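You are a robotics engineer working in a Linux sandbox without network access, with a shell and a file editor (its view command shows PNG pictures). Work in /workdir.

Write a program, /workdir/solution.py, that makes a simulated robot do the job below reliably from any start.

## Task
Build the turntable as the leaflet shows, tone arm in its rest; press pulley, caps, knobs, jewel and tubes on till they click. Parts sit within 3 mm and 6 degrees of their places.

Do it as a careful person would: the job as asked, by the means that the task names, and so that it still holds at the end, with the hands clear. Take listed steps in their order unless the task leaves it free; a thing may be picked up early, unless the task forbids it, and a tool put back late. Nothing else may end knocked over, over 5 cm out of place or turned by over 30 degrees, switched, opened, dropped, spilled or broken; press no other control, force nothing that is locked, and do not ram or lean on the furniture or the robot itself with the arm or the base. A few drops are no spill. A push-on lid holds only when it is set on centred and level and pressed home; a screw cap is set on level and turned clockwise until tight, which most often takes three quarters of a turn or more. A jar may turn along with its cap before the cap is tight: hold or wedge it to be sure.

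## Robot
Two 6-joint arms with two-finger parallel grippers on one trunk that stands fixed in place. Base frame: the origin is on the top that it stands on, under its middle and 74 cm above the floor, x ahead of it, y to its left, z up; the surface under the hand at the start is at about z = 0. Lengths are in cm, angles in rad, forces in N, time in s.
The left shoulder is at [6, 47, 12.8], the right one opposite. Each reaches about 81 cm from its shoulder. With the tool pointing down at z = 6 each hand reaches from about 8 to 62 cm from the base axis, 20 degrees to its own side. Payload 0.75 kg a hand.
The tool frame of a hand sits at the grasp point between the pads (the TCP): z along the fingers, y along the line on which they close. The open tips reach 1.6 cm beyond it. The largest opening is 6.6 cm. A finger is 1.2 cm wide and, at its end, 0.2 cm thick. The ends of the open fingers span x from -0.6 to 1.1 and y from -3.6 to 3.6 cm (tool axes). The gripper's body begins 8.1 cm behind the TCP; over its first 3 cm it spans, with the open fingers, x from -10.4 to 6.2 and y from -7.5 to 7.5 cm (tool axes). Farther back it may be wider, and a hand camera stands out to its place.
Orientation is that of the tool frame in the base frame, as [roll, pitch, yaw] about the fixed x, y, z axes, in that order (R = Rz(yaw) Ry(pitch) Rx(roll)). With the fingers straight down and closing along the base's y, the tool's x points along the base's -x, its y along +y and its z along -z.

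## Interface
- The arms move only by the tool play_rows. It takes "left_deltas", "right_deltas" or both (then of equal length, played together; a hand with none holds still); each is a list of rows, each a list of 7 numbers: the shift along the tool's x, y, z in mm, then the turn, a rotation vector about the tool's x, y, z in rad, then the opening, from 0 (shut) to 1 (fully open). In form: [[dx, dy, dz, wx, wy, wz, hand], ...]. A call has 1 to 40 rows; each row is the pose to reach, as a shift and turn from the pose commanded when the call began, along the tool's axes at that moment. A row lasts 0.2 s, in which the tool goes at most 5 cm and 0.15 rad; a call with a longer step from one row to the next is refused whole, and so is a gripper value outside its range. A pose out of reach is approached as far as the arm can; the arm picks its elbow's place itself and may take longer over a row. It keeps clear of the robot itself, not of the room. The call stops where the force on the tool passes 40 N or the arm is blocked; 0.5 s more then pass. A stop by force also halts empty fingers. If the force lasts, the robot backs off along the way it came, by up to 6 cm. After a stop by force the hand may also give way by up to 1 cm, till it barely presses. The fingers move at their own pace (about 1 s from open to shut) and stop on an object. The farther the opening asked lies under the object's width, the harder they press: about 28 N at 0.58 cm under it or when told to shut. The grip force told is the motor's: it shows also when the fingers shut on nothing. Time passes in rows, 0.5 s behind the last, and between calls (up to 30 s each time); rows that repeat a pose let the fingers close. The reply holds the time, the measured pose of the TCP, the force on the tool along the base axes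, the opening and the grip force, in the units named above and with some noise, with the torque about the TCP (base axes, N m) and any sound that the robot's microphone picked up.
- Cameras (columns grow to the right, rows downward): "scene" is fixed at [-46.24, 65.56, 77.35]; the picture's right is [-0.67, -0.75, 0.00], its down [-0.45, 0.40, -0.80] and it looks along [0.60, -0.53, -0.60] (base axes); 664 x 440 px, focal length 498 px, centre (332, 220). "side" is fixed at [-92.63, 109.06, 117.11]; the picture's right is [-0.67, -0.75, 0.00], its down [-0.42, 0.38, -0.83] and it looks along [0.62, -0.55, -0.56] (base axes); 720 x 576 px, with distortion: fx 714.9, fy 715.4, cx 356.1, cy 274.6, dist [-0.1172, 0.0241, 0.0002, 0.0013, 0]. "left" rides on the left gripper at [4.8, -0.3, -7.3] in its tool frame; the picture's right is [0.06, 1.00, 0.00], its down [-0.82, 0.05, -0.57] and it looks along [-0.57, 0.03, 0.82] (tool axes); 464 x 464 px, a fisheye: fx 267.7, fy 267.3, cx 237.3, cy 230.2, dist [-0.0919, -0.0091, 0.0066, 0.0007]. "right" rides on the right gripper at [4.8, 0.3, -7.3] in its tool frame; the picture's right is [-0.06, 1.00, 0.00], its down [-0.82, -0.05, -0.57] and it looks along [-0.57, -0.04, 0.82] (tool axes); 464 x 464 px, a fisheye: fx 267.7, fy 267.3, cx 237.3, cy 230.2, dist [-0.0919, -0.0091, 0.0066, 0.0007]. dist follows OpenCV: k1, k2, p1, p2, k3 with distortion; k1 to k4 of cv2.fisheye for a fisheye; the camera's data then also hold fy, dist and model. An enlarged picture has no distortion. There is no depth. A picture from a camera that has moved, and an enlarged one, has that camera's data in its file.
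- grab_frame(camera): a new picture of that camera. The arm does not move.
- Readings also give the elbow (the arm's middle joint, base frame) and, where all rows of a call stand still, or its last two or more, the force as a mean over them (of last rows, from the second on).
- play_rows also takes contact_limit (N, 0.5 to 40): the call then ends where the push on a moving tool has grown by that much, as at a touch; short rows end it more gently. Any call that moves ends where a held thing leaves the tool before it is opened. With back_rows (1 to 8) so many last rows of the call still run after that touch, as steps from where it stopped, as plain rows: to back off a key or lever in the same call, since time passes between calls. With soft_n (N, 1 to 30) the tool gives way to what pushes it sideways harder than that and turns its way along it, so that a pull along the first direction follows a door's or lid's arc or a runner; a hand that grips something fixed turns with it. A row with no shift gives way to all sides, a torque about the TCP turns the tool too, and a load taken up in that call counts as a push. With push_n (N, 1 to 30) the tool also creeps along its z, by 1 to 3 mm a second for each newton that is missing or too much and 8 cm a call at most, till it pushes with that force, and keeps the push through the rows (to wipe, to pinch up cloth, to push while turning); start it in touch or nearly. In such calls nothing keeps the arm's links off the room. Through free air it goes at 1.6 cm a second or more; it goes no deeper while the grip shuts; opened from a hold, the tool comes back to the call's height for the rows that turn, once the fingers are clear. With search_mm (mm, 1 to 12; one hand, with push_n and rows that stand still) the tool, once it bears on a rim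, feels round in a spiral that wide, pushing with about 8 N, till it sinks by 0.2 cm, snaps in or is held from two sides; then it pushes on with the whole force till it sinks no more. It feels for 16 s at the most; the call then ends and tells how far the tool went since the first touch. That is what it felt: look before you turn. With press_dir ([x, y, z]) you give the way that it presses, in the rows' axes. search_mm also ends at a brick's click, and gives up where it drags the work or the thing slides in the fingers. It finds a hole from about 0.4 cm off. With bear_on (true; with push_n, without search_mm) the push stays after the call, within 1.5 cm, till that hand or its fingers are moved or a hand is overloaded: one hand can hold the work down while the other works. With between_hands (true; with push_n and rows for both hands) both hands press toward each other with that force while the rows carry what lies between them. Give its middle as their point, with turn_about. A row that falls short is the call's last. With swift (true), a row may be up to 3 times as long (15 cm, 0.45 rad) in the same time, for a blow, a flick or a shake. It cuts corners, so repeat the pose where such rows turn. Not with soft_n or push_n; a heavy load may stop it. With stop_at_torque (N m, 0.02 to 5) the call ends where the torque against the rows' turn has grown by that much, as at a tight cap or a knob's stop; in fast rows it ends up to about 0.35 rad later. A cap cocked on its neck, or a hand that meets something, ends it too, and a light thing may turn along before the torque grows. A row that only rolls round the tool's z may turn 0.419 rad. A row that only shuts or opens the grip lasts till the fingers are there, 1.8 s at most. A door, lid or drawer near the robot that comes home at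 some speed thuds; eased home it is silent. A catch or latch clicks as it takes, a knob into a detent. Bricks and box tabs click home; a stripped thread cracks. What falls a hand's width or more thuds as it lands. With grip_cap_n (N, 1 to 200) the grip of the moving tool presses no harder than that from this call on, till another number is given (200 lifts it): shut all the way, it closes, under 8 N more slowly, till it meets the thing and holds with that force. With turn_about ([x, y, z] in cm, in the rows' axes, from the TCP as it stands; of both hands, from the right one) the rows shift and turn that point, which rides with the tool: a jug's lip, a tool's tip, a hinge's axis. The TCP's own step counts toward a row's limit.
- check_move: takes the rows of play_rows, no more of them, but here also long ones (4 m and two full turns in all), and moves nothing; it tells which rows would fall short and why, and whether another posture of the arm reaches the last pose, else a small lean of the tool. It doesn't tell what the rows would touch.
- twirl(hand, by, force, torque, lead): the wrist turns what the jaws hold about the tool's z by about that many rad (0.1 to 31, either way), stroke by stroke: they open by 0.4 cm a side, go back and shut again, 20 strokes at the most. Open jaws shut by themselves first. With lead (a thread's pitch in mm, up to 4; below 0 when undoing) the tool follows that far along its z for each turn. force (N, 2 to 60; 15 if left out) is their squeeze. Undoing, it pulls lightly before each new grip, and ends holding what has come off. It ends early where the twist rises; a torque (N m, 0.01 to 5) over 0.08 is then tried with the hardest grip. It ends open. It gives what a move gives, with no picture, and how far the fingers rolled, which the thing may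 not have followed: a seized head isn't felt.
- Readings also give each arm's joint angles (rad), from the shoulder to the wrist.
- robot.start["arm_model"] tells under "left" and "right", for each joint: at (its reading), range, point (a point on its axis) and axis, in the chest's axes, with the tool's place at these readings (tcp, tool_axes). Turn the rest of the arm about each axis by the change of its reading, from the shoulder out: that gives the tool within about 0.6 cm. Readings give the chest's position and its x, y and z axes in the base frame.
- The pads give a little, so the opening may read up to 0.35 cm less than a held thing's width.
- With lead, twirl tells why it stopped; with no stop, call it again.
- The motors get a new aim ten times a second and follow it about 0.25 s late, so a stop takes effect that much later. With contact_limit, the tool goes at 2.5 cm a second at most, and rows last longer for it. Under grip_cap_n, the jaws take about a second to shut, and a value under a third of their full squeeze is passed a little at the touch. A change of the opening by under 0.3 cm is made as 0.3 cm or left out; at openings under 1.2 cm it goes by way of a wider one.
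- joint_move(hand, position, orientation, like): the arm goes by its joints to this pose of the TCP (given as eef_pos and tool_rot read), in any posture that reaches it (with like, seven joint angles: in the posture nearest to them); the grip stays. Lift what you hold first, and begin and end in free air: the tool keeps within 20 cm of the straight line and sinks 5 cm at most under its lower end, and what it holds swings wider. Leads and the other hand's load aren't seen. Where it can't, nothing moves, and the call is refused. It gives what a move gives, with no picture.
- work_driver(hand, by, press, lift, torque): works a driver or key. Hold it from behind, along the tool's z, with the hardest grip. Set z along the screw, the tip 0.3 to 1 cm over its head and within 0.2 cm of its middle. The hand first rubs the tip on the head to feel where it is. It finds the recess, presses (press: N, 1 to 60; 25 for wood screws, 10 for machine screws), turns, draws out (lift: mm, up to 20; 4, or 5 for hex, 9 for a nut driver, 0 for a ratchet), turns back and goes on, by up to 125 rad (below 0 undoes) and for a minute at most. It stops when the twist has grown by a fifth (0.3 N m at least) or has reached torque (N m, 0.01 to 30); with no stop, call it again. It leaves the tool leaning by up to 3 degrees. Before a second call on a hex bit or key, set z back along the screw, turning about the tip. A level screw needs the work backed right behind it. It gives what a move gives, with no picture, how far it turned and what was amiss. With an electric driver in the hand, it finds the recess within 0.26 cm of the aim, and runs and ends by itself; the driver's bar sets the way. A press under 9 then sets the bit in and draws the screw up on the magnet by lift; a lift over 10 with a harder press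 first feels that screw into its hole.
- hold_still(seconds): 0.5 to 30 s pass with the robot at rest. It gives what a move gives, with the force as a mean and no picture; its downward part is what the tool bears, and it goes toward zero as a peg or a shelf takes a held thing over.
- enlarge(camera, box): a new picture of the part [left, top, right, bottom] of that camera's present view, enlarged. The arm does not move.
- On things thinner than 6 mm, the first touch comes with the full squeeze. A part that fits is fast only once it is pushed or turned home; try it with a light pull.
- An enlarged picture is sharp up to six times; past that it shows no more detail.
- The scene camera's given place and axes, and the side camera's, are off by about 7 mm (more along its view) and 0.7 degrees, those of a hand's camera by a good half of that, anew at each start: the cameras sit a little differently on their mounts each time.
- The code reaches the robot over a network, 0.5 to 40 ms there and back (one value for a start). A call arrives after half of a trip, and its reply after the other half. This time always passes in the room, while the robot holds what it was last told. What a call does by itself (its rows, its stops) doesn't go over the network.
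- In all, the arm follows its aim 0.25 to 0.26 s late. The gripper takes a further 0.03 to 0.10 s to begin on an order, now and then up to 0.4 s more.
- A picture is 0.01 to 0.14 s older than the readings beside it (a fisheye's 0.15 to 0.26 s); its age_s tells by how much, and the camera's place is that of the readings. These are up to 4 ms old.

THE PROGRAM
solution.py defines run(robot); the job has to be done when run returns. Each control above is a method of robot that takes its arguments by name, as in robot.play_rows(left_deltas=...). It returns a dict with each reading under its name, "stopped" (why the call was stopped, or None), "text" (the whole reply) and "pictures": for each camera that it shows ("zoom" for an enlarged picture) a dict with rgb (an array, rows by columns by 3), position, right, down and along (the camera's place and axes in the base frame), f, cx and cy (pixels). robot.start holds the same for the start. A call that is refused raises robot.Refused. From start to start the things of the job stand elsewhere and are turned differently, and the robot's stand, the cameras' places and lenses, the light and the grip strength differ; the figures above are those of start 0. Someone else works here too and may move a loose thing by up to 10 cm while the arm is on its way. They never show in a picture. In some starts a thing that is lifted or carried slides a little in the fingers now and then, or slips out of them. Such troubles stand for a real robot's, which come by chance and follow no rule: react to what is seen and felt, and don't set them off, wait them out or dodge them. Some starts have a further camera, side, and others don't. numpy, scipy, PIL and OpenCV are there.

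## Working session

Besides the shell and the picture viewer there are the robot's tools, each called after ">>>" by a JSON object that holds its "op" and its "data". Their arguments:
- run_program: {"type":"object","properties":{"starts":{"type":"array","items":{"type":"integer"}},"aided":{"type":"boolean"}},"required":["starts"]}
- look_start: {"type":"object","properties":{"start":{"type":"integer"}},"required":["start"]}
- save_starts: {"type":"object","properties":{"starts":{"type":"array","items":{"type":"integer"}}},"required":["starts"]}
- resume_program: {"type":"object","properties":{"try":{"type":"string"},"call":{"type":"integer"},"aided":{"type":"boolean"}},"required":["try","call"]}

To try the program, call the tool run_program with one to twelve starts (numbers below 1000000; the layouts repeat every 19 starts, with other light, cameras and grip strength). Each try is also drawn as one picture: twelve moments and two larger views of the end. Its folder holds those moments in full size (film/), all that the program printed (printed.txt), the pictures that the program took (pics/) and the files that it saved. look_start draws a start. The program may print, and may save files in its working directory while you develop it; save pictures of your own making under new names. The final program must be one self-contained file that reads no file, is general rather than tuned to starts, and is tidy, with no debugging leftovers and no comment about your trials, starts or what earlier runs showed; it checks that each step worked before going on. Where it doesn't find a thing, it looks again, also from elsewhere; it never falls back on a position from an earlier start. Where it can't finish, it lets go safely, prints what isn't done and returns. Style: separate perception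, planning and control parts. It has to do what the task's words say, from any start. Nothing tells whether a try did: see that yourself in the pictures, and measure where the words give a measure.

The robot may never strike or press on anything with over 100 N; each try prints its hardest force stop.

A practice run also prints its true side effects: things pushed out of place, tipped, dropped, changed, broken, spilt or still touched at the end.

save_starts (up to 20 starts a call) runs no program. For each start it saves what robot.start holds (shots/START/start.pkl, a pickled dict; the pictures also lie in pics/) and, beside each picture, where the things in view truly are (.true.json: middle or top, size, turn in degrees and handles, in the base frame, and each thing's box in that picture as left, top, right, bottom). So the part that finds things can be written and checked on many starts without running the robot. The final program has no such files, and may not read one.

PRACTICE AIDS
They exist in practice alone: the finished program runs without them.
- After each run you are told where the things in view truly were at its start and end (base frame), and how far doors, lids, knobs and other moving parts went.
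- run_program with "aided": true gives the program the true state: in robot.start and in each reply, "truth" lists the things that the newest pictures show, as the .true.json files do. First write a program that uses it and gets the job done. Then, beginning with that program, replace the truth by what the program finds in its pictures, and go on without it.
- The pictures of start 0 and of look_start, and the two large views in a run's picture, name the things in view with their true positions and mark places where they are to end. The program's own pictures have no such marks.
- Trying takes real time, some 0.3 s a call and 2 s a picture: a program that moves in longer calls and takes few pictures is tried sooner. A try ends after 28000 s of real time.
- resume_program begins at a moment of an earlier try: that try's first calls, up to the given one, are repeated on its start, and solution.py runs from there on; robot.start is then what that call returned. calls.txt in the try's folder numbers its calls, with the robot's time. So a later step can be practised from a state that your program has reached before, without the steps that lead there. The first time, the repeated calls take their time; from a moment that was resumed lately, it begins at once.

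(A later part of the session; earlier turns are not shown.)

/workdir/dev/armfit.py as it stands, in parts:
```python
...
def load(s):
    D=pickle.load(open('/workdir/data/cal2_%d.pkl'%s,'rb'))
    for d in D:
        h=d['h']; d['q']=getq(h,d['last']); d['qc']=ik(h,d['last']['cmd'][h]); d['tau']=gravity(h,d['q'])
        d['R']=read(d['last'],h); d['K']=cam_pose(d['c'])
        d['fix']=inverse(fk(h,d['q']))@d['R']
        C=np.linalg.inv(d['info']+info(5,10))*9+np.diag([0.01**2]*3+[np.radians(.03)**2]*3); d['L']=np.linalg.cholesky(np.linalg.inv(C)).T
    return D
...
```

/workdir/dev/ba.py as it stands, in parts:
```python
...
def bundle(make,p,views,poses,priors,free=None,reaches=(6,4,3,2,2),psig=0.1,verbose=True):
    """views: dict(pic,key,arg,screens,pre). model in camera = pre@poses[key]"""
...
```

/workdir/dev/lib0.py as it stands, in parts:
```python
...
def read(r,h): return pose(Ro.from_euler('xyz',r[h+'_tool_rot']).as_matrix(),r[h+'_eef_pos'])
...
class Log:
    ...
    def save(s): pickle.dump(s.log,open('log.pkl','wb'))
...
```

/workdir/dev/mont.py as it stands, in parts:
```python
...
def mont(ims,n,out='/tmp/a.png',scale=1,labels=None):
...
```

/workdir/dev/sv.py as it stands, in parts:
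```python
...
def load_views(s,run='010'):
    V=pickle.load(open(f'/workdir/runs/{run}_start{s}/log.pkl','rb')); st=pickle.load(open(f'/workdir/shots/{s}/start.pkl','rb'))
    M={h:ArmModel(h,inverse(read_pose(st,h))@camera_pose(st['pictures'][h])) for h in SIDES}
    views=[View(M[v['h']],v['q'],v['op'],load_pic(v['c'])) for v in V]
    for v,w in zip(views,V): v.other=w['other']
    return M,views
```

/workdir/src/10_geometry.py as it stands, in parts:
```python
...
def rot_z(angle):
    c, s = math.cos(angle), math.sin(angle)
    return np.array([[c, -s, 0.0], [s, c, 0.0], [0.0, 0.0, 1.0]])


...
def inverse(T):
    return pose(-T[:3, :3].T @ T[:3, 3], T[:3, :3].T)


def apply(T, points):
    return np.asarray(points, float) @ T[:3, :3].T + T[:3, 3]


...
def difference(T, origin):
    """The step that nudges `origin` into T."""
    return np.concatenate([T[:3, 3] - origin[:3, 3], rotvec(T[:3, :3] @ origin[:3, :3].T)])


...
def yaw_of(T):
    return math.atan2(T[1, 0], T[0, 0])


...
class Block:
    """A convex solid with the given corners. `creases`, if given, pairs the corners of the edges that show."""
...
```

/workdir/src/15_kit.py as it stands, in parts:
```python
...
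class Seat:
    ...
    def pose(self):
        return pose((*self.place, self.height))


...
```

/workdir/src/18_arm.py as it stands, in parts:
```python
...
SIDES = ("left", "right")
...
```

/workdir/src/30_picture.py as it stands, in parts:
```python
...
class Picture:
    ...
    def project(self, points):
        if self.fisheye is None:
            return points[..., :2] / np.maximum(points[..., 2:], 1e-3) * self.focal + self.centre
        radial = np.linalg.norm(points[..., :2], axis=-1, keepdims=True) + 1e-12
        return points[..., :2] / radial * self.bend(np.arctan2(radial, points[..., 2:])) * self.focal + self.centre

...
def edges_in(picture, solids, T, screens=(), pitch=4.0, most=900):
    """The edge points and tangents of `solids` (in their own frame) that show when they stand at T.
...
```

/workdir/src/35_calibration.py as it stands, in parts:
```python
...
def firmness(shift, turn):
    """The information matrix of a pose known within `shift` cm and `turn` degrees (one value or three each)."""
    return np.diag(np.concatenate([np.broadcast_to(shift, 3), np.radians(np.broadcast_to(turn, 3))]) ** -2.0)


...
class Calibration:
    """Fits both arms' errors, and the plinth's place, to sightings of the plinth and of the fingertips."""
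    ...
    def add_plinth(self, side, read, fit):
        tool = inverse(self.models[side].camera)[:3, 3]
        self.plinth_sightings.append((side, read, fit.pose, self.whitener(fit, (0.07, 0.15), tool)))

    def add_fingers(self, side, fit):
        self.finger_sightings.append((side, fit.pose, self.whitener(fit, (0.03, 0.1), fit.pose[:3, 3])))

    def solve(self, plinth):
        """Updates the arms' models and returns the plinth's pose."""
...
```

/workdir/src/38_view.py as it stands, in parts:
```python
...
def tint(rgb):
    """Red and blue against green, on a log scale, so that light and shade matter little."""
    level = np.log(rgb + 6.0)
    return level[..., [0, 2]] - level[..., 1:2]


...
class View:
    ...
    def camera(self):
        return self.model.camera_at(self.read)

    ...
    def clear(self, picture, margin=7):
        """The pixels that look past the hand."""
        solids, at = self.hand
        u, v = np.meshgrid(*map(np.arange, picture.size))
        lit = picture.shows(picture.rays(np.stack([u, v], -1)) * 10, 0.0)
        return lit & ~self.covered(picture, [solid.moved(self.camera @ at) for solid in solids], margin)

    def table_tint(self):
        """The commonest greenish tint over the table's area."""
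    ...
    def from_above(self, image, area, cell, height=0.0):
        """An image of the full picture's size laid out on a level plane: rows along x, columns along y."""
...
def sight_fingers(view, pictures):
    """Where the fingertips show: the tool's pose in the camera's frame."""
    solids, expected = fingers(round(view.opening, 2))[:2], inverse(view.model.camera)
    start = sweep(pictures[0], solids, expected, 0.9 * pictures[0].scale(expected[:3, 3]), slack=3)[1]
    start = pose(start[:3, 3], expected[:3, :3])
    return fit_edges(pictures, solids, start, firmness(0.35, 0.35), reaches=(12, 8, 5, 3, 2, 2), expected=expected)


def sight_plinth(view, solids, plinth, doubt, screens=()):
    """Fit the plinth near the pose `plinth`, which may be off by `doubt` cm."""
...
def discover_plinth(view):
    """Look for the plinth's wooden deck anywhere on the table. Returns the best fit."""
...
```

```bash
cd /workdir; cat src/38_view.py src/60_control.py dev/ba.py dev/sv.py dev/truths.py dev/mont.py exp/e6.py dev/build.sh; ls runs start0/pics shots/0 shots/0/pics
```

```text
# =============================================================================
# Perception: what a hand camera sees of the table
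# =============================================================================

TABLE_AREA = ((-4.0, 72.0), (-84.0, 84.0))     # where things are looked for


def tint(rgb):
    """Red and blue against green, on a log scale, so that light and shade matter little."""
    level = np.log(rgb + 6.0)
    return level[..., [0, 2]] - level[..., 1:2]


def plane_hits(eye, rays, height=0.0):
    """Where rays meet a level plane; those that do not are cut off far away."""
    return eye + rays * ((height - eye[2]) / np.minimum(rays[..., 2:], -0.02))


def inside(points, area, margin=0.0):
    (x0, x1), (y0, y1) = area
    x, y = points[..., 0], points[..., 1]
    return (x > x0 + margin) & (x < x1 - margin) & (y > y0 + margin) & (y < y1 - margin)


class View:
    """The full picture of a hand's camera, with the arm's readings at that time."""

    def __init__(self, model, read, opening, picture):
        self.model, self.read, self.opening, self.picture = model, read, opening, picture

    @property
    def side(self):
        return self.model.side

    @property
    def camera(self):
        return self.model.camera_at(self.read)

    @property
    def hand(self):
        """The hand, as something that stands in the camera's way."""
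        return fingers(round(self.opening, 2)) + HAND_BODY[:1], inverse(self.model.camera)

    def table_hits(self, picture, stride):
        """The points of the table behind a grid of pixels."""
        u, v = (np.arange(0, size, stride) + (stride - 1) / 2 for size in picture.size)
        camera = self.camera
        return plane_hits(camera[:3, 3], picture.rays(np.stack(np.meshgrid(u, v), -1)) @ camera[:3, :3].T)

    def covered(self, picture, solids, margin, stride=4):
        """The pixels where any of the solids (in the base frame) show, widened by `margin` pixels."""
        hits = self.table_hits(picture, stride)
        mask = hidden_by(solids, self.camera[:3, 3], hits.reshape(-1, 3)).reshape(hits.shape[:2]).astype(np.uint8)
        mask = cv2.resize(mask * 255, None, fx=stride, fy=stride)[:picture.size[1], :picture.size[0]] > 127
        return cv2.dilate(mask.astype(np.uint8), disc(margin)) > 0

    def clear(self, picture, margin=7):
        """The pixels that look past the hand."""
        solids, at = self.hand
        u, v = np.meshgrid(*map(np.arange, picture.size))
        lit = picture.shows(picture.rays(np.stack([u, v], -1)) * 10, 0.0)
        return lit & ~self.covered(picture, [solid.moved(self.camera @ at) for solid in solids], margin)

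    def table_tint(self):
        """The commonest greenish tint over the table's area."""
        over = self.clear(self.picture) & inside(self.table_hits(self.picture, 1), TABLE_AREA, 8.0)
        tints = tint(self.picture.smooth[over])
        tints = tints[tints[:, 0] < 0.05]
        middle = np.median(tints, 0) if len(tints) else np.zeros(2)
        for width in (0.2, 0.1, 0.07):
            near = tints[np.linalg.norm(tints - middle, axis=1) < width]
            middle = near.mean(0) if len(near) else middle
        return middle

    def from_above(self, image, area, cell, height=0.0):
        """An image of the full picture's size laid out on a level plane: rows along x, columns along y."""
        x, y = (np.arange(low, high, cell) for low, high in area)
        points = np.stack(np.broadcast_arrays(x[:, None], y[None, :], height), -1)
        local = apply(inverse(self.camera), points)
        pixels = np.where(self.picture.shows(local)[..., None], self.picture.project(local), -10.0)
        return cv2.remap(image.astype(np.float32), pixels.astype(np.float32), None, cv2.INTER_LINEAR)


def disc(radius):
    return cv2.getStructuringElement(cv2.MORPH_ELLIPSE, (2 * int(radius) + 1,) * 2)


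def sight_fingers(view, pictures):
    """Where the fingertips show: the tool's pose in the camera's frame."""
    solids, expected = fingers(round(view.opening, 2))[:2], inverse(view.model.camera)
    start = sweep(pictures[0], solids, expected, 0.9 * pictures[0].scale(expected[:3, 3]), slack=3)[1]
    start = pose(start[:3, 3], expected[:3, :3])
    return fit_edges(pictures, solids, start, firmness(0.35, 0.35), reaches=(12, 8, 5, 3, 2, 2), expected=expected)


def sight_plinth(view, solids, plinth, doubt, screens=()):
    """Fit the plinth near the pose `plinth`, which may be off by `doubt` cm."""
    picture, screens = view.picture, [view.hand, *screens]
    expected = inverse(view.camera) @ plinth
    pixels = doubt * picture.scale(expected[:3, 3])
    starts = [expected @ pose(rotation=rot_z(turn)) for turn in np.radians([0, -3, 3, -6, 6]) if abs(turn) < 0.04 * doubt]
    swept = sorted((sweep(picture, solids, start, pixels, screens, slack=3) for start in starts), key=lambda s: -s[0])
    fits = [fit_edges([picture], solids, start, firmness(doubt, 1.5 * doubt), screens, (10, 8, 6, 4, 3, 2, 2))
            for _, start in swept[:2]]
    return max(fits, key=lambda fit: fit.support)


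def discover_plinth(view):
    """Look for the plinth's wooden deck anywhere on the table. Returns the best fit."""
    cell, area = 0.5, ((-6.0, 66.0), (-50.0, 50.0))
    wood = (tint(view.picture.smooth) - view.table_tint())[..., 0] > 0.45
    votes = view.from_above(np.where(wood, 1.0, -1.0) * view.clear(view.picture), area, cell, DECK_HEIGHT)
    x, y = np.meshgrid(*[np.arange(-25.0, 25.1, cell)] * 2, indexing="ij")
    best = (-np.inf, None)
    for yaw in np.radians(np.arange(0, 180, 4)):
        out = np.maximum(np.abs(x * math.cos(yaw) + y * math.sin(yaw)) - 17, np.abs(y * math.cos(yaw) - x * math.sin(yaw)) - 11)
        scores = cv2.filter2D(votes, -1, (out < 0) - 0.5 * ((out > 0) & (out < 4)), borderType=cv2.BORDER_CONSTANT)
        i, j = np.unravel_index(np.argmax(scores), scores.shape)
        if scores[i, j] > best[0]:
            best = scores[i, j], pose((area[0][0] + i * cell, area[1][0] + j * cell, DECK_HEIGHT), rot_z(yaw))
    return max((sight_plinth(view, PLINTH, best[1] @ pose(rotation=rot_z(turn)), 3.0) for turn in (0, math.pi)),
               key=lambda fit: fit.support)


# =============================================================================
# Control: driving one arm
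# =============================================================================

# How far (degrees) a joint's aim must lead it to move it forward or backward, and the same per N m of load.
LEAD_FORWARD = np.radians([[0.28, 0.08, -0.15, 0.14, 0.2, 0.37], [0.0, -0.055, 0.0, -0.9, -1.0, 0.0]])
LEAD_BACKWARD = np.radians([[-0.28, -0.31, -1.13, -0.14, -0.08, -0.37], [0.0, -0.18, 0.0, -0.9, -1.0, 0.0]])
JOINT_TOLERANCE = np.radians([0.03, 0.03, 0.05, 0.08, 0.08, 0.2])


class Arm:
    """Drives an arm by its joints, making up for their friction and sag. Poses given and returned are true ones."""

    def __init__(self, robot, side, model):
        self.robot, self.side, self.model = robot, side, model
        self.aim = None
        self.jaws = 1.0
        self.trim = np.zeros((2, 6))
        self.note(robot.start)

    def note(self, reply):
        side = self.side
        self.reply = reply
        self.read = joints_for(side, pose(reply[f"{side}_eef_pos"],
                                          Rotation.from_euler("xyz", reply[f"{side}_tool_rot"]).as_matrix()))
        self.opening = reply[f"{side}_opening"]

    @property
    def joints(self):
        return self.model.true_joints(self.read)

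    @property
    def pose(self):
        return tool_pose(self.side, self.joints)

    def lead(self, q, forward):
        load = gravity_load(self.side, q)
        return np.where(forward, LEAD_FORWARD[0] + LEAD_FORWARD[1] * load + self.trim[0],
                        LEAD_BACKWARD[0] + LEAD_BACKWARD[1] * load + self.trim[1])

    def jump(self, q):
        """Go to these joint readings in the robot's own way, which also makes the arm's aim known."""
        T = tool_pose(self.side, q)
        flip = -1.0 if self.side == "left" else 1.0
        like = [flip * q[0], q[1], 0.0, q[2], flip * q[3], q[4], flip * q[5]]
        self.note(self.robot.joint_move(hand=self.side, position=T[:3, 3].tolist(), like=np.array(like).tolist(),
                                        orientation=Rotation.from_matrix(T[:3, :3]).as_euler("xyz").tolist()))
        self.aim = q.copy()

    def rows_to(self, aims):
        back = inverse(tool_pose(self.side, self.aim))
        steps = [back @ tool_pose(self.side, aim) for aim in aims]
        return [(10 * step[:3, 3]).tolist() + rotvec(step[:3, :3]).tolist() + [self.jaws] for step in steps]

    def play(self, aims, **options):
        for first in range(0, len(aims), 40):
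            batch = aims[first:first + 40]
            self.note(self.robot.play_rows(**{f"{self.side}_deltas": self.rows_to(batch)}, **options))
            self.aim = batch[-1]

    def follow(self, path, rest=1):
        """Run through true joint angles, a row each."""
        at, aim, aims = self.read, self.aim, []
        for q in map(self.model.read_joints, path):
            moves = np.abs(q - at) > JOINT_TOLERANCE
            forward = q > at
            aim, at = np.where(moves, q + self.lead(q, forward), aim), np.where(moves, q, at)
            aims.append(aim)
        self.play(aims + [aim] * rest)


exec(open('/workdir/dev/viz.py').read()); globals().update(load_src()); exec(open('/workdir/dev/model0.py').read())
import lib0
np.set_printoptions(precision=3,suppress=True,linewidth=200)
def bundle(make,p,views,poses,priors,free=None,reaches=(6,4,3,2,2),psig=0.1,verbose=True):
    """views: dict(pic,key,arg,screens,pre). model in camera = pre@poses[key]"""
    p=dict(p); p0=dict(p); free=list(p) if free is None else free; keys=list(poses); n=len(free); N=n+6*len(keys); poses=dict(poses); start=dict(poses)
    for reach in reaches:
        H=np.zeros((N,N)); g=np.zeros(N); rows=[]; cache={}
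        def models(arg):
            if arg not in cache: cache[arg]=[make(p,arg)]+[make({**p,k:p[k]+1e-5},arg) for k in free]
            return cache[arg]
        for v in views:
            pic=v['pic']; pre=v.get('pre',np.eye(4)); T=pre@poses[v['key']]; eye=inverse(T)[:3,3]; M=models(v.get('arg')); S=M[0]
            near=min((apply(T,s.centre) for s in S),key=np.linalg.norm); sp=max(3.0137/pic.scale(near),0.0203)
            E=[s.edges(eye,sp) for s in S]; P,Tn=map(np.concatenate,zip(*E)); m=pic.shows(apply(T,P)); m[m]=~hidden_by(S,eye,P[m])
            for o,at in v.get('screens',()): m[m]=~hidden_by(o,inverse(at)[:3,3],apply(inverse(at)@T,P[m]))
            if 'keep' in v: m&=v['keep'](P)
            if m.sum()<8: continue
            u,nr=pic.trace(apply(T,P[m]),Tn[m]@T[:3,:3].T); off,cl=pic.find_edges(u,nr,reach)
            J=np.zeros((m.sum(),n+6))
            for i in range(n):
                Q=[]
                for s,s0,e in zip(M[i+1],S,E):
                    same=np.array_equal(s.corners,s0.corners) if isinstance(s,Block) else (np.array_equal(s.profile,s0.profile) and s.rings==s0.rings and np.array_equal(s.at,s0.at))
                    if isinstance(s,Block): s.creases=s0.creases
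                    q=e[0] if same else s.edges(eye,sp)[0]; Q.append(q if len(q)==len(e[0]) else e[0])
                J[:,i]=((pic.project(apply(T,np.concatenate(Q)[m]))-u)*nr).sum(1)/1e-5
            for i,st in enumerate(np.eye(6)*1e-5): J[:,n+i]=((pic.project(apply(pre@nudged(poses[v['key']],st),P[m]))-u)*nr).sum(1)/1e-5
            k=keys.index(v['key']); rows.append((np.r_[np.arange(n),n+6*k+np.arange(6)],J,off,cl)); v['res']=(off,cl)
        x=np.zeros(N)
        for w in (.6,.4,.3):
            H[:]=0; g[:]=0
            for idx,J,off,cl in rows:
                wt=cl**2/(1+((J@x[idx]-off)/(w*reach))**2)**2/(0.75*reach)**2; H[np.ix_(idx,idx)]+=J.T@(wt[:,None]*J); g[idx]+=J.T@(wt*off)
            for i,k in enumerate(free): H[i,i]+=1/psig**2; g[i]+=(p0[k]-p[k])/psig**2
            for i,k in enumerate(keys): s=slice(n+6*i,n+6*i+6); H[s,s]+=priors[k]; g[s]+=priors[k]@difference(start[k],poses[k])
            x=np.linalg.solve(H,g)
        for i,k in enumerate(free): p[k]+=x[i]
        for i,k in enumerate(keys): poses[k]=nudged(poses[k],x[n+6*i:n+6*i+6])
    sd=np.sqrt(np.diag(np.linalg.inv(H)))
    if verbose: print(' '.join('%s=%.3f(%.0f)'%(k,p[k],sd[i]*1000) for i,k in enumerate(free)))
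    return p,poses
def info(t,r): return np.diag([1/t**2]*3+[1/np.radians(r)**2]*3)
TC0={'left':pose([4.79,-0.31,-7.33],Rotation.from_matrix([[0.06,-0.8168,-0.5738],[0.9982,0.049,0.0347],[0,-0.5748,0.8183]]).as_matrix()),'right':pose([4.79,0.31,-7.33],Rotation.from_matrix([[-0.06,-0.8168,-0.5738],[0.9982,-0.049,-0.0347],[0,-0.5748,0.8183]]).as_matrix())}
exec(open('/workdir/dev/ba.py').read())
import json,truths
def load_views(s,run='010'):
    V=pickle.load(open(f'/workdir/runs/{run}_start{s}/log.pkl','rb')); st=pickle.load(open(f'/workdir/shots/{s}/start.pkl','rb'))
    M={h:ArmModel(h,inverse(read_pose(st,h))@camera_pose(st['pictures'][h])) for h in SIDES}
    views=[View(M[v['h']],v['q'],v['op'],load_pic(v['c'])) for v in V]
    for v,w in zip(views,V): v.other=w['other']
    return M,views
import json,glob,sys
def load(s):
    T={}
    for f in sorted(glob.glob(f'shots/{s}/pics/*.true.json')):
        for t in json.load(open(f))['things']:
            T.setdefault((t['name'],tuple(t['centre'])),t)
    return list(T.values())
if __name__=='__main__':
  for s in map(int,sys.argv[1:]):
    print('---',s)
    for t in load(s):
        print(' ',t['name'].ljust(18),t['centre'],t['size'],t['yaw'],t['tilt'],{k:v for k,v in t.items() if k not in('name','centre','size','yaw','tilt','box','foot_top_z')} or '')
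import cv2,numpy as np,glob,sys
def mont(ims,n,out='/tmp/a.png',scale=1,labels=None):
    ims=[cv2.imread(i) if isinstance(i,str) else i for i in ims]
    if scale!=1: ims=[cv2.resize(i,None,fx=scale,fy=scale,interpolation=cv2.INTER_AREA if scale<1 else cv2.INTER_CUBIC) for i in ims]
    ims=[cv2.cvtColor(i,cv2.COLOR_GRAY2BGR) if i.ndim==2 else i.copy() for i in ims]
    if labels:
        for i,l in zip(ims,labels): cv2.putText(i,str(l),(3,14),0,0.45,(0,255,255),1,cv2.LINE_AA)
    H=max(i.shape[0] for i in ims);W=max(i.shape[1] for i in ims)
    ims=[cv2.copyMakeBorder(i,0,H-i.shape[0],0,W-i.shape[1],0) for i in ims]
    while len(ims)%n: ims.append(np.zeros((H,W,3),np.uint8))
    cv2.imwrite(out,np.vstack([np.hstack(ims[i:i+n]) for i in range(0,len(ims),n)]))
if __name__=='__main__':
    fs=sys.argv[3:]
    mont(fs,int(sys.argv[1]),scale=float(sys.argv[2]),labels=[f.split('/')[-1][:-4] for f in fs])
import pickle
class M0:
    def true_joints(s,q): return q
    def read_joints(s,q): return q
def run(robot):
    A={h:Arm(robot,h,M0()) for h in SIDES}; out=[]
    park=lambda h: joints_for(h,hand_down(SHOULDER[h]*[1,1,0]+[24,0,28],0.01))
    for h,a in A.items(): a.jump(park(h))
    for h,a in A.items():
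        s=1 if h=='left' else -1
        for p,hd,tilt in (((22,30,30),-55,-0.15),((36,18,30),-125,-0.45),((32,-6,28),95,-0.45),((36,22,32),110,-0.6),((38,50,30),175,-0.7),((28,45,32),0,-0.1),((26,28,32),0,-0.15),((38,52,30),-90,-0.5)):
            T=hand_down(np.array(p)*[1,s,1],np.radians(hd*s),tilt); q=joints_for(h,T)
            if not within_limits(q): print('limit',p,np.degrees(q).round()); q=np.clip(q,JOINT_LOW,JOINT_HIGH)
            a.jump(q); a.note(robot.hold_still(seconds=0.5)); c=robot.grab_frame(camera=h)['pictures'][h]
            c=dict(c); c['png']=cv2.imencode('.png',c.pop('rgb')[...,::-1])[1]
            out.append(dict(h=h,c=c,q=a.read.copy(),op=a.opening,other=A[SIDES[h=='left']].read.copy()))
        a.jump(park(h))
    pickle.dump(out,open('log.pkl','wb'))
#!/bin/bash
# build.sh [extra files...] : concatenates src (and extras) into solution.py
cd /workdir; cat src/*.py "$@" > solution.py; python3 -c "import ast;ast.parse(open('solution.py').read())"
runs:
002_start1
003_start1
004_start1
005_start1
005_start14
005_start18
005_start3
006_start1
007_start1
007_start14
008_start1
009_start1
010_start0
010_start1
010_start14
010_start18
010_start3
010_start7

shots/0:
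pics
start.pkl

shots/0/pics:
000_left.json
000_left.png
000_left.true.json
000_right.json
000_right.png
000_right.true.json
000_scene.json
000_scene.png
000_scene.true.json
000_side.json
000_side.png
000_side.true.json

start0/pics:
000_left.json
000_left.png
000_right.json
000_right.png
000_scene.json
000_scene.png
000_side.json
000_side.png
```

View /workdir/start0/pics/000_scene.png

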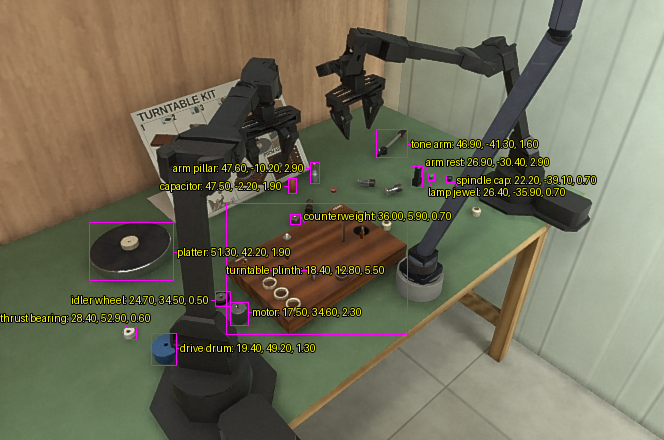

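```bash
cd /workdir; ls runs/002_start1/ runs/002_start1/pics | head -60; ls runs/003_start1/pics | head -30; cat dev/viz.py; ls pics data; python3 dev/truths.py 0
```

```text
runs/002_start1/:
calls.txt
film
film.png
pics
printed.txt
solution.py

runs/002_start1/pics:
000_left.json
000_left.png
000_right.json
000_right.png
000_scene.json
000_scene.png
000_side.json
000_side.png
001_zoom.json
001_zoom.png
002_zoom.json
002_zoom.png
003_zoom.json
003_zoom.png
004_zoom.json
004_zoom.png
005_left.json
005_left.png
006_zoom.json
006_zoom.png
000_left.json
000_left.png
000_right.json
000_right.png
000_scene.json
000_scene.png
000_side.json
000_side.png
003_left.json
003_left.png
004_zoom.json
004_zoom.png
005_zoom.json
005_zoom.png
006_zoom.json
006_zoom.png
007_zoom.json
007_zoom.png
008_zoom.json
008_zoom.png
009_zoom.json
009_zoom.png
010_zoom.json
010_zoom.png
011_zoom.json
011_zoom.png
012_zoom.json
012_zoom.png
013_zoom.json
013_zoom.png
import sys; sys.path.insert(0,'/workdir/dev')
from mont import mont
import glob,pickle
def load_src(*names):
    fs=sorted(glob.glob('/workdir/src/*.py'))
    if names: fs=[f for f in fs if f.split('/')[-1][:2] in names]
    g={'__name__':'__main__'}
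    for f in fs: exec(compile(open(f).read(),f,'exec'),g)
    return g
data:
arm1.pkl
cal2_1.pkl
cal2_14.pkl
cal_1.pkl
cal_14.pkl
plinth.pkl

pics:
--- 0
  turntable plinth   [18.4, 12.8, 5.5] [34.0, 22.0, 10.9] 90.0 0 
  motor              [17.5, 34.6, 2.3] [3.2, 3.2, 4.6] -9.0 0 
  idler wheel        [24.7, 34.5, 0.5] [3.5, 3.5, 0.9] -135.0 0 
  thrust bearing     [28.4, 52.9, 0.6] [2.2, 2.2, 1.2] -111.0 0 
  drive drum         [19.4, 49.2, 1.3] [5.4, 5.4, 2.5] 63.0 0 
  platter            [51.3, 42.2, 1.9] [18.0, 18.0, 3.8] -96.0 0 
  counterweight      [36.0, 5.9, 0.7] [2.5, 2.5, 1.3] 77.0 0 
  arm rest           [26.9, -30.4, 2.9] [1.9, 2.4, 5.8] -171.0 0 
  arm pillar         [47.6, -10.2, 2.9] [2.6, 2.6, 5.8] 26.0 0 
  capacitor          [47.5, -2.2, 1.9] [2.0, 2.0, 3.8] 170.0 0 
  tone arm           [46.9, -41.3, 1.6] [2.2, 19.5, 3.1] 18.0 0 
  motor pulley       [22.2, -48.4, 0.7] [1.5, 1.5, 1.4] 68.0 0 
  idler cap          [39.7, -10.5, 0.6] [1.4, 1.4, 1.1] -20.0 0 
  spindle cap        [22.2, -39.1, 0.7] [1.9, 1.9, 1.4] 119.0 0 
  lamp jewel         [26.4, -35.9, 0.7] [1.6, 1.6, 1.4] 146.0 0 
  plain knob         [25.7, -7.3, 0.9] [2.3, 2.3, 1.8] -2.0 0 
```

View /workdir/runs/002_start1/pics/006_zoom.png

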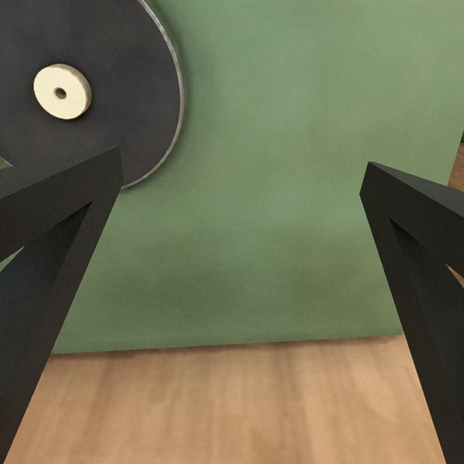

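```bash
cd /workdir; cat > /tmp/t.py <<'E'
exec(open('/workdir/dev/sv.py').read())
M,V=load_views(0)
mont([v.picture.rgb[...,::-1].astype(np.uint8) for v in V],4,scale=0.75,labels=list(range(16)))
E
python3 /tmp/t.py; python3 - <<'E'
import json
print(json.load(open('/workdir/shots/0/pics/000_scene.true.json')).keys())
d=json.load(open('/workdir/shots/0/pics/000_scene.true.json'))
print(d['things'][0])
print({k:v for k,v in d.items() if k!='things'})
E
```

```text
dict_keys(['time_s', 'things'])
{'name': 'turntable plinth', 'centre': [18.4, 12.8, 5.5], 'size': [34.0, 22.0, 10.9], 'yaw': 90.0, 'tilt': 0, 'foot_top_z': [0.0, 10.9], 'box': [226, 203, 407, 334]}
{'time_s': 0.0}
```

View /tmp/a.png

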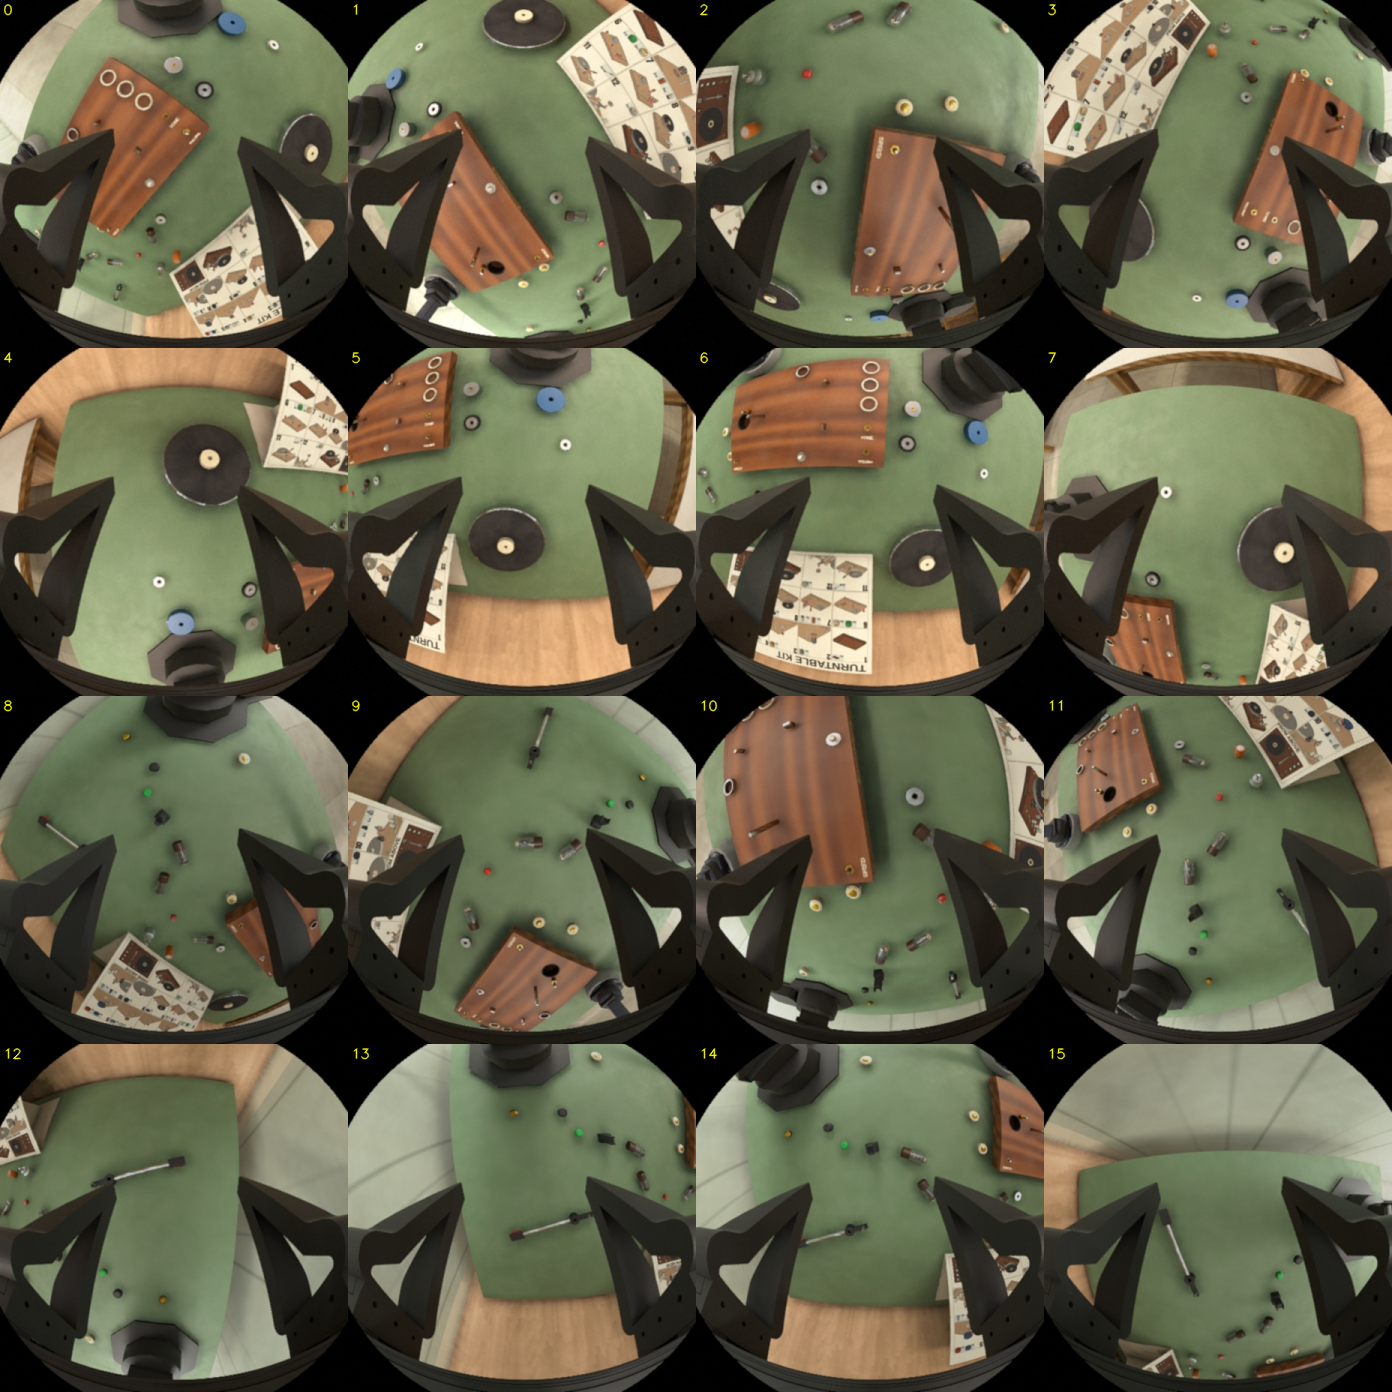

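```bash
cd /workdir; cat > dev/caltest.py <<'E'
exec(open('/workdir/dev/sv.py').read())
import time
def calibrate(s,use=None,verbose=True):
    M,V=load_views(s); C=Calibration(M); plinth=None; done=set()
    for i,v in enumerate(V):
        if use is not None and i not in use: continue
        t=time.time()
        if v.side not in done:
            f=sight_fingers(v,[v.picture]); C.add_fingers(v.side,f)
            if verbose: print('  fingers',v.side,round(f.support,2),f.count,difference(f.pose,inverse(v.model.camera))*[1,1,1,57,57,57])
            fit=discover_plinth(v) if plinth is None else sight_plinth(v,PLINTH,plinth,6.0)
        else: fit=sight_plinth(v,PLINTH,plinth,2.0)
        ok=fit.support>0.4 and fit.count>150
        if ok:
            done.add(v.side); C.add_plinth(v.side,v.read,fit)
            if plinth is None: P=v.camera@fit.pose; plinth=pose((*P[:2,3],DECK_HEIGHT),rot_z(yaw_of(P)))
            plinth=C.solve(plinth)
        if verbose: print(' ',i,v.side,ok,round(fit.support,2),fit.count,plinth[:3,3],np.degrees(yaw_of(plinth)).round(2),np.degrees(v.model.errors[:6]).round(2),v.model.errors[6:9].round(2),'%.1fs'%(time.time()-t))
    return M,V,C,plinth
if __name__=='__main__':
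  import sys
  for s in map(int,sys.argv[1:]):
    print('start',s,[(t['centre'],t['yaw']) for t in truths.load(s) if 'plinth' in t['name']]); calibrate(s)
E
python3 dev/caltest.py 1 14
```

```text
start 1 [([31.6, -2.3, 5.5], -92.0)]
  fingers left 0.74 124 [-0.179 -0.176  0.014  0.062 -0.066  0.228]
  0 left True 0.49 652 [34.634 -0.896  4.598] -86.89 [-0.    0.04  0.04  1.24  0.31 -0.33] [-0.13  0.18 -0.12] 0.8s
  1 left True 0.51 546 [32.088 -1.797  4.595] -91.77 [0.   0.08 0.02 2.06 0.08 4.84] [-0.13  0.19 -0.12] 0.2s
  2 left True 0.62 856 [32.164 -1.771  4.593] -91.83 [ 0.   -0.05  0.08  2.14  0.02  4.83] [-0.14  0.19 -0.13] 0.2s
  3 left True 0.53 681 [32.185 -1.78   4.589] -91.85 [ 0.   -0.04  0.09  2.17 -0.02  4.85] [-0.13  0.19 -0.13] 0.2s
  4 left False 0.57 26 [32.185 -1.78   4.589] -91.85 [ 0.   -0.04  0.09  2.17 -0.02  4.85] [-0.13  0.19 -0.13] 0.1s
  5 left False 0.43 109 [32.185 -1.78   4.589] -91.85 [ 0.   -0.04  0.09  2.17 -0.02  4.85] [-0.13  0.19 -0.13] 0.1s
  6 left True 0.47 291 [32.184 -1.772  4.589] -91.89 [-0.   -0.02  0.06  2.18  0.    4.89] [-0.13  0.19 -0.14] 0.2s
  7 left True 0.42 182 [32.165 -1.771  4.59 ] -91.86 [-0.   -0.03  0.06  2.15  0.02  4.86] [-0.13  0.19 -0.14] 0.2s
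  fingers right 0.81 124 [ 0.047 -0.052  0.036  0.015  0.042 -0.055]
  8 right True 0.51 598 [31.709 -2.017  4.589] -92.4 [ 0.08  0.13  0.04 -0.3   0.14 -0.1 ] [-0.02 -0.05 -0.06] 0.3s
  9 right True 0.6 644 [31.443 -2.156  4.583] -92.71 [-0.04 -0.23  0.06  0.03  0.6   0.03] [-0.03 -0.04 -0.07] 0.3s
  10 right True 0.55 884 [31.362 -2.218  4.578] -92.77 [-0.09 -0.45  0.23  0.18  0.58  0.07] [-0.04 -0.04 -0.09] 0.3s
  11 right True 0.57 640 [31.454 -2.198  4.586] -92.62 [ 0.01 -0.44  0.23 -0.09  0.5  -0.11] [-0.03 -0.03 -0.09] 0.3s
  12 right False 0.56 72 [31.454 -2.198  4.586] -92.62 [ 0.01 -0.44  0.23 -0.09  0.5  -0.11] [-0.03 -0.03 -0.09] 0.1s
  13 right True 0.45 265 [31.535 -2.182  4.585] -92.49 [ 0.02 -0.38  0.11 -0.21  0.5  -0.27] [-0.03 -0.01 -0.09] 0.3s
  14 right True 0.54 380 [31.535 -2.189  4.585] -92.47 [-0.   -0.39  0.14 -0.18  0.48 -0.29] [-0.03 -0.01 -0.09] 0.3s
  15 right True 0.46 395 [31.534 -2.183  4.595] -92.49 [ 0.06 -0.35  0.03 -0.25  0.56 -0.21] [-0.04 -0.01 -0.09] 0.3s
start 14 [([31.7, -2.1, 5.5], -89.0)]
  fingers left 0.71 128 [ 0.197 -0.075 -0.218  0.005  0.     0.017]
  0 left True 0.53 480 [31.074 -1.6    4.597] -90.33 [ 0.   -0.03 -0.04  3.05  0.1  -0.87] [-0.19 -0.18  0.12] 0.7s
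  1 left True 0.57 742 [32.266 -1.278  4.597] -88.32 [-0.    0.04 -0.02  2.88  0.11 -2.95] [-0.19 -0.18  0.12] 0.4s
  2 left True 0.61 884 [32.701 -1.399  4.598] -87.94 [-0.    0.13 -0.22  2.89 -0.07 -3.41] [-0.22 -0.17  0.11] 0.3s
  3 left True 0.55 645 [32.747 -1.39   4.599] -87.96 [ 0.    0.16 -0.29  2.98 -0.05 -3.34] [-0.22 -0.17  0.11] 0.2s
  4 left False 0.73 20 [32.747 -1.39   4.599] -87.96 [ 0.    0.16 -0.29  2.98 -0.05 -3.34] [-0.22 -0.17  0.11] 0.1s
  5 left True 0.5 165 [32.756 -1.387  4.598] -88.0 [ 0.    0.18 -0.33  3.   -0.03 -3.3 ] [-0.22 -0.17  0.11] 0.2s
  6 left True 0.53 295 [32.756 -1.392  4.598] -88.02 [ 0.    0.19 -0.35  3.   -0.02 -3.28] [-0.22 -0.17  0.11] 0.2s
  7 left True 0.5 240 [32.765 -1.386  4.608] -87.93 [ 0.    0.22 -0.44  3.    0.06 -3.36] [-0.22 -0.17  0.11] 0.3s
  fingers right 0.8 124 [ 0.08  -0.079  0.062  0.087  0.027 -0.22 ]
  8 right True 0.56 619 [31.756 -1.958  4.608] -89.13 [ 1.06  0.22 -0.21 -1.74 -0.93 -0.59] [-0.03 -0.07 -0.09] 0.4s
  9 right True 0.67 641 [31.878 -1.919  4.602] -88.96 [ 0.9   0.42 -0.49 -1.98 -0.87 -0.9 ] [-0.03 -0.09 -0.09] 0.4s
  10 right True 0.62 892 [31.851 -2.02   4.587] -88.9 [ 0.99  0.14 -0.1  -2.23 -1.15 -0.84] [-0.02 -0.12 -0.12] 0.3s
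  11 right True 0.62 639 [31.898 -2.03   4.594] -88.8 [ 1.03  0.1  -0.01 -2.37 -1.21 -0.94] [-0.01 -0.11 -0.12] 0.3s
  12 right False 0.64 67 [31.898 -2.03   4.594] -88.8 [ 1.03  0.1  -0.01 -2.37 -1.21 -0.94] [-0.01 -0.11 -0.12] 0.1s
  13 right True 0.47 239 [31.944 -2.022  4.592] -88.73 [ 1.03  0.14 -0.08 -2.43 -1.21 -1.04] [-0.01 -0.1  -0.12] 0.3s
  14 right True 0.6 386 [31.945 -2.027  4.593] -88.72 [ 1.03  0.13 -0.07 -2.42 -1.21 -1.05] [-0.01 -0.1  -0.12] 0.3s
  15 right True 0.53 316 [31.951 -2.033  4.587] -88.71 [ 1.    0.11 -0.02 -2.4  -1.25 -1.1 ] [-0.01 -0.1  -0.12] 0.3s
```

```bash
cd /workdir; cat > /tmp/t.py <<'E'
__name__='x'
exec(open('/workdir/dev/caltest.py').read())
ims=[];save={}
for s in (0,1,3,7,14,18):
    M,V,C,P=calibrate(s,verbose=False); save[s]=({h:M[h].errors for h in SIDES},P)
    area=((-10,80),(-95,95)); cell=0.25
    free=0;best=None
    for v in V:
        t=tint(v.picture.smooth)-v.table_tint(); cl=v.clear(v.picture)
        tab=(np.linalg.norm(t,axis=2)<0.12)&cl
        free=np.maximum(free,v.from_above(tab,area,cell))
    ims.append((free*255).astype(np.uint8)[::-1,::-1])
pickle.dump(save,open('/workdir/data/cal010.pkl','wb'))
mont(ims,2,labels=(0,1,3,7,14,18))
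E
python3 /tmp/t.py
```

```text
(no output)
```

View /tmp/a.png

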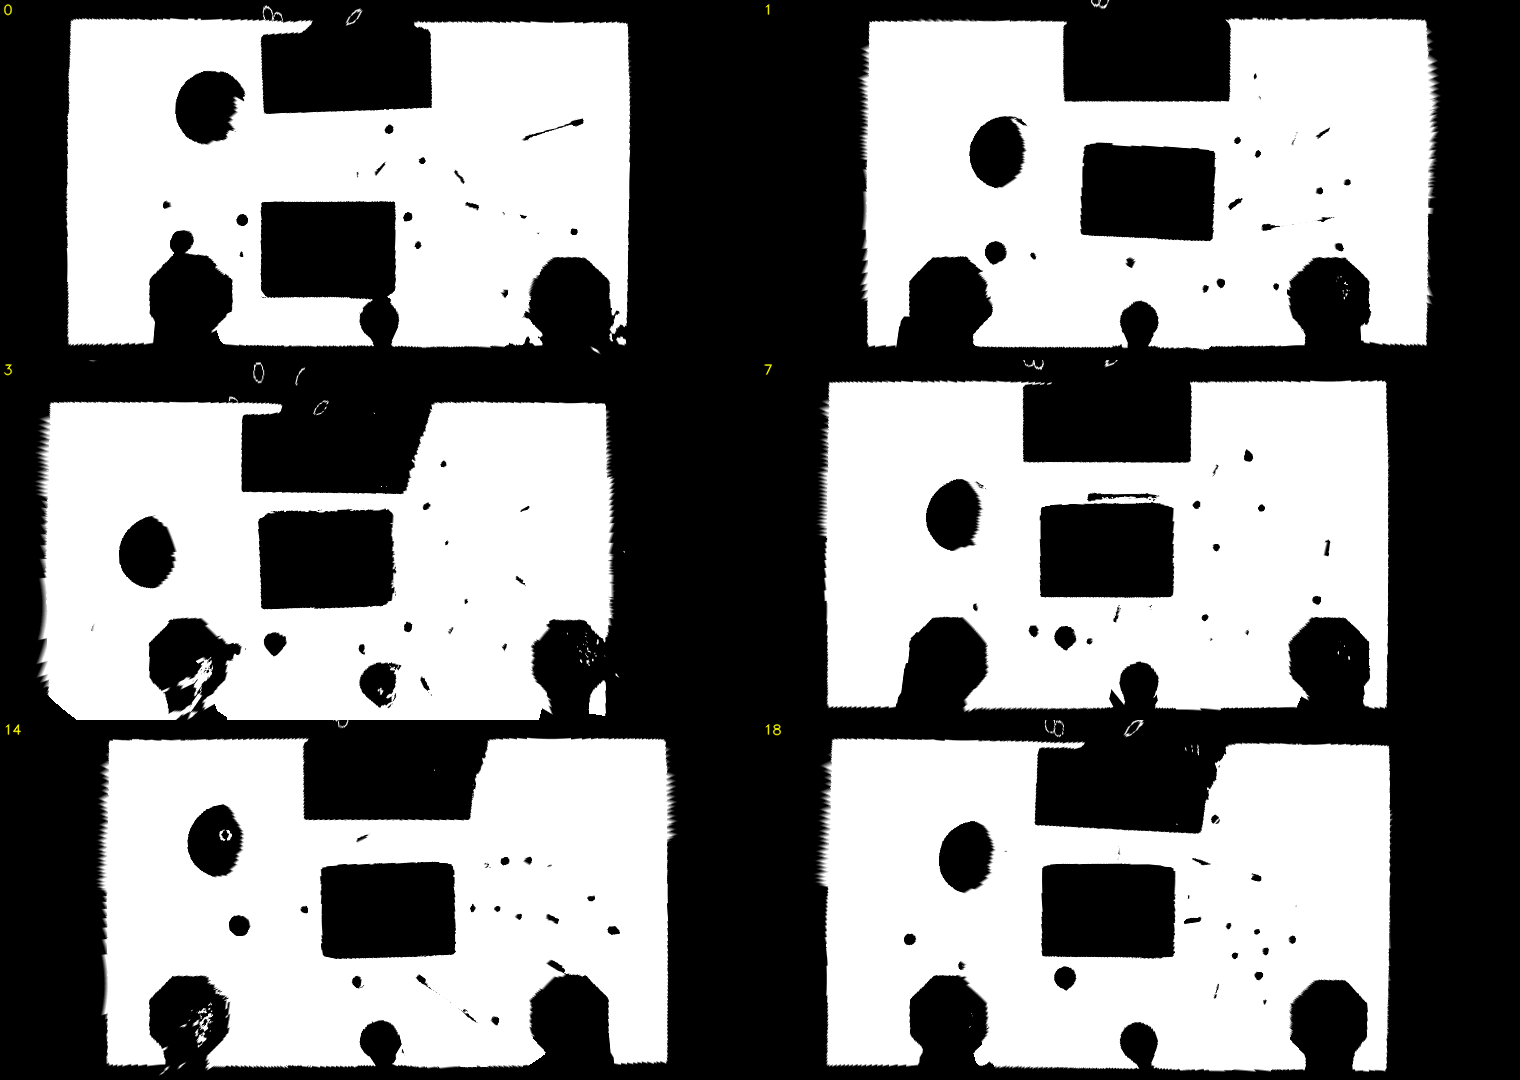

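```bash
cd /workdir; cat >> dev/sv.py <<'E'
def calibrated(s):
    M,V=load_views(s); E,P=pickle.load(open('/workdir/data/cal010.pkl','rb'))[s]
    for h in SIDES: M[h].set(E[h])
    return M,V,P
E
cat > /tmp/t.py <<'E'
exec(open('/workdir/dev/sv.py').read())
M,V,P=calibrated(1)
def make(p,arg=None):
    W,D,H,z=p['W']/2,p['D'],p['H'],p['z']
    return [Block([(0,-W,z),(0,W,z),(D,-W,H),(D,W,H),(D,-W+1,0),(D,W-1,0)],[(0,1),(0,2),(1,3),(2,3)])]
p=dict(W=41.5,D=19.0,H=22.8,z=0.2)
poses={'s':pose((54.8,-1.7,0))}
vs=[dict(pic=v.picture,key='s',pre=inverse(v.camera),screens=[v.hand]) for v in V]
p,poses=bundle(make,p,vs,poses,{'s':firmness([2,2,0.01],[0.01,0.01,3])},reaches=(14,10,8,6,4,3,2,2),psig=2)
print(poses)
ims=[]
for v in V:
    T=inverse(v.camera)@poses['s']; pts,_=edges_in(v.picture,make(p),T,[v.hand]); im=v.picture.rgb[...,::-1].astype(np.uint8).copy()
    if len(pts)<60: continue
    for u in v.picture.project(apply(T,pts)): cv2.circle(im,tuple(np.round(u).astype(int)),1,(255,0,255),-1)
    ims.append(im)
mont(ims[:6],3)
E
python3 /tmp/t.py
```

```text
W=42.084(36) D=13.399(180) H=24.459(97) z=0.452(78)
{'s': array([[ 1.   , -0.003, -0.   , 54.234],
       [ 0.003,  1.   ,  0.   , -1.969],
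       [ 0.   , -0.   ,  1.   ,  0.   ],
       [ 0.   ,  0.   ,  0.   ,  1.   ]])}
```

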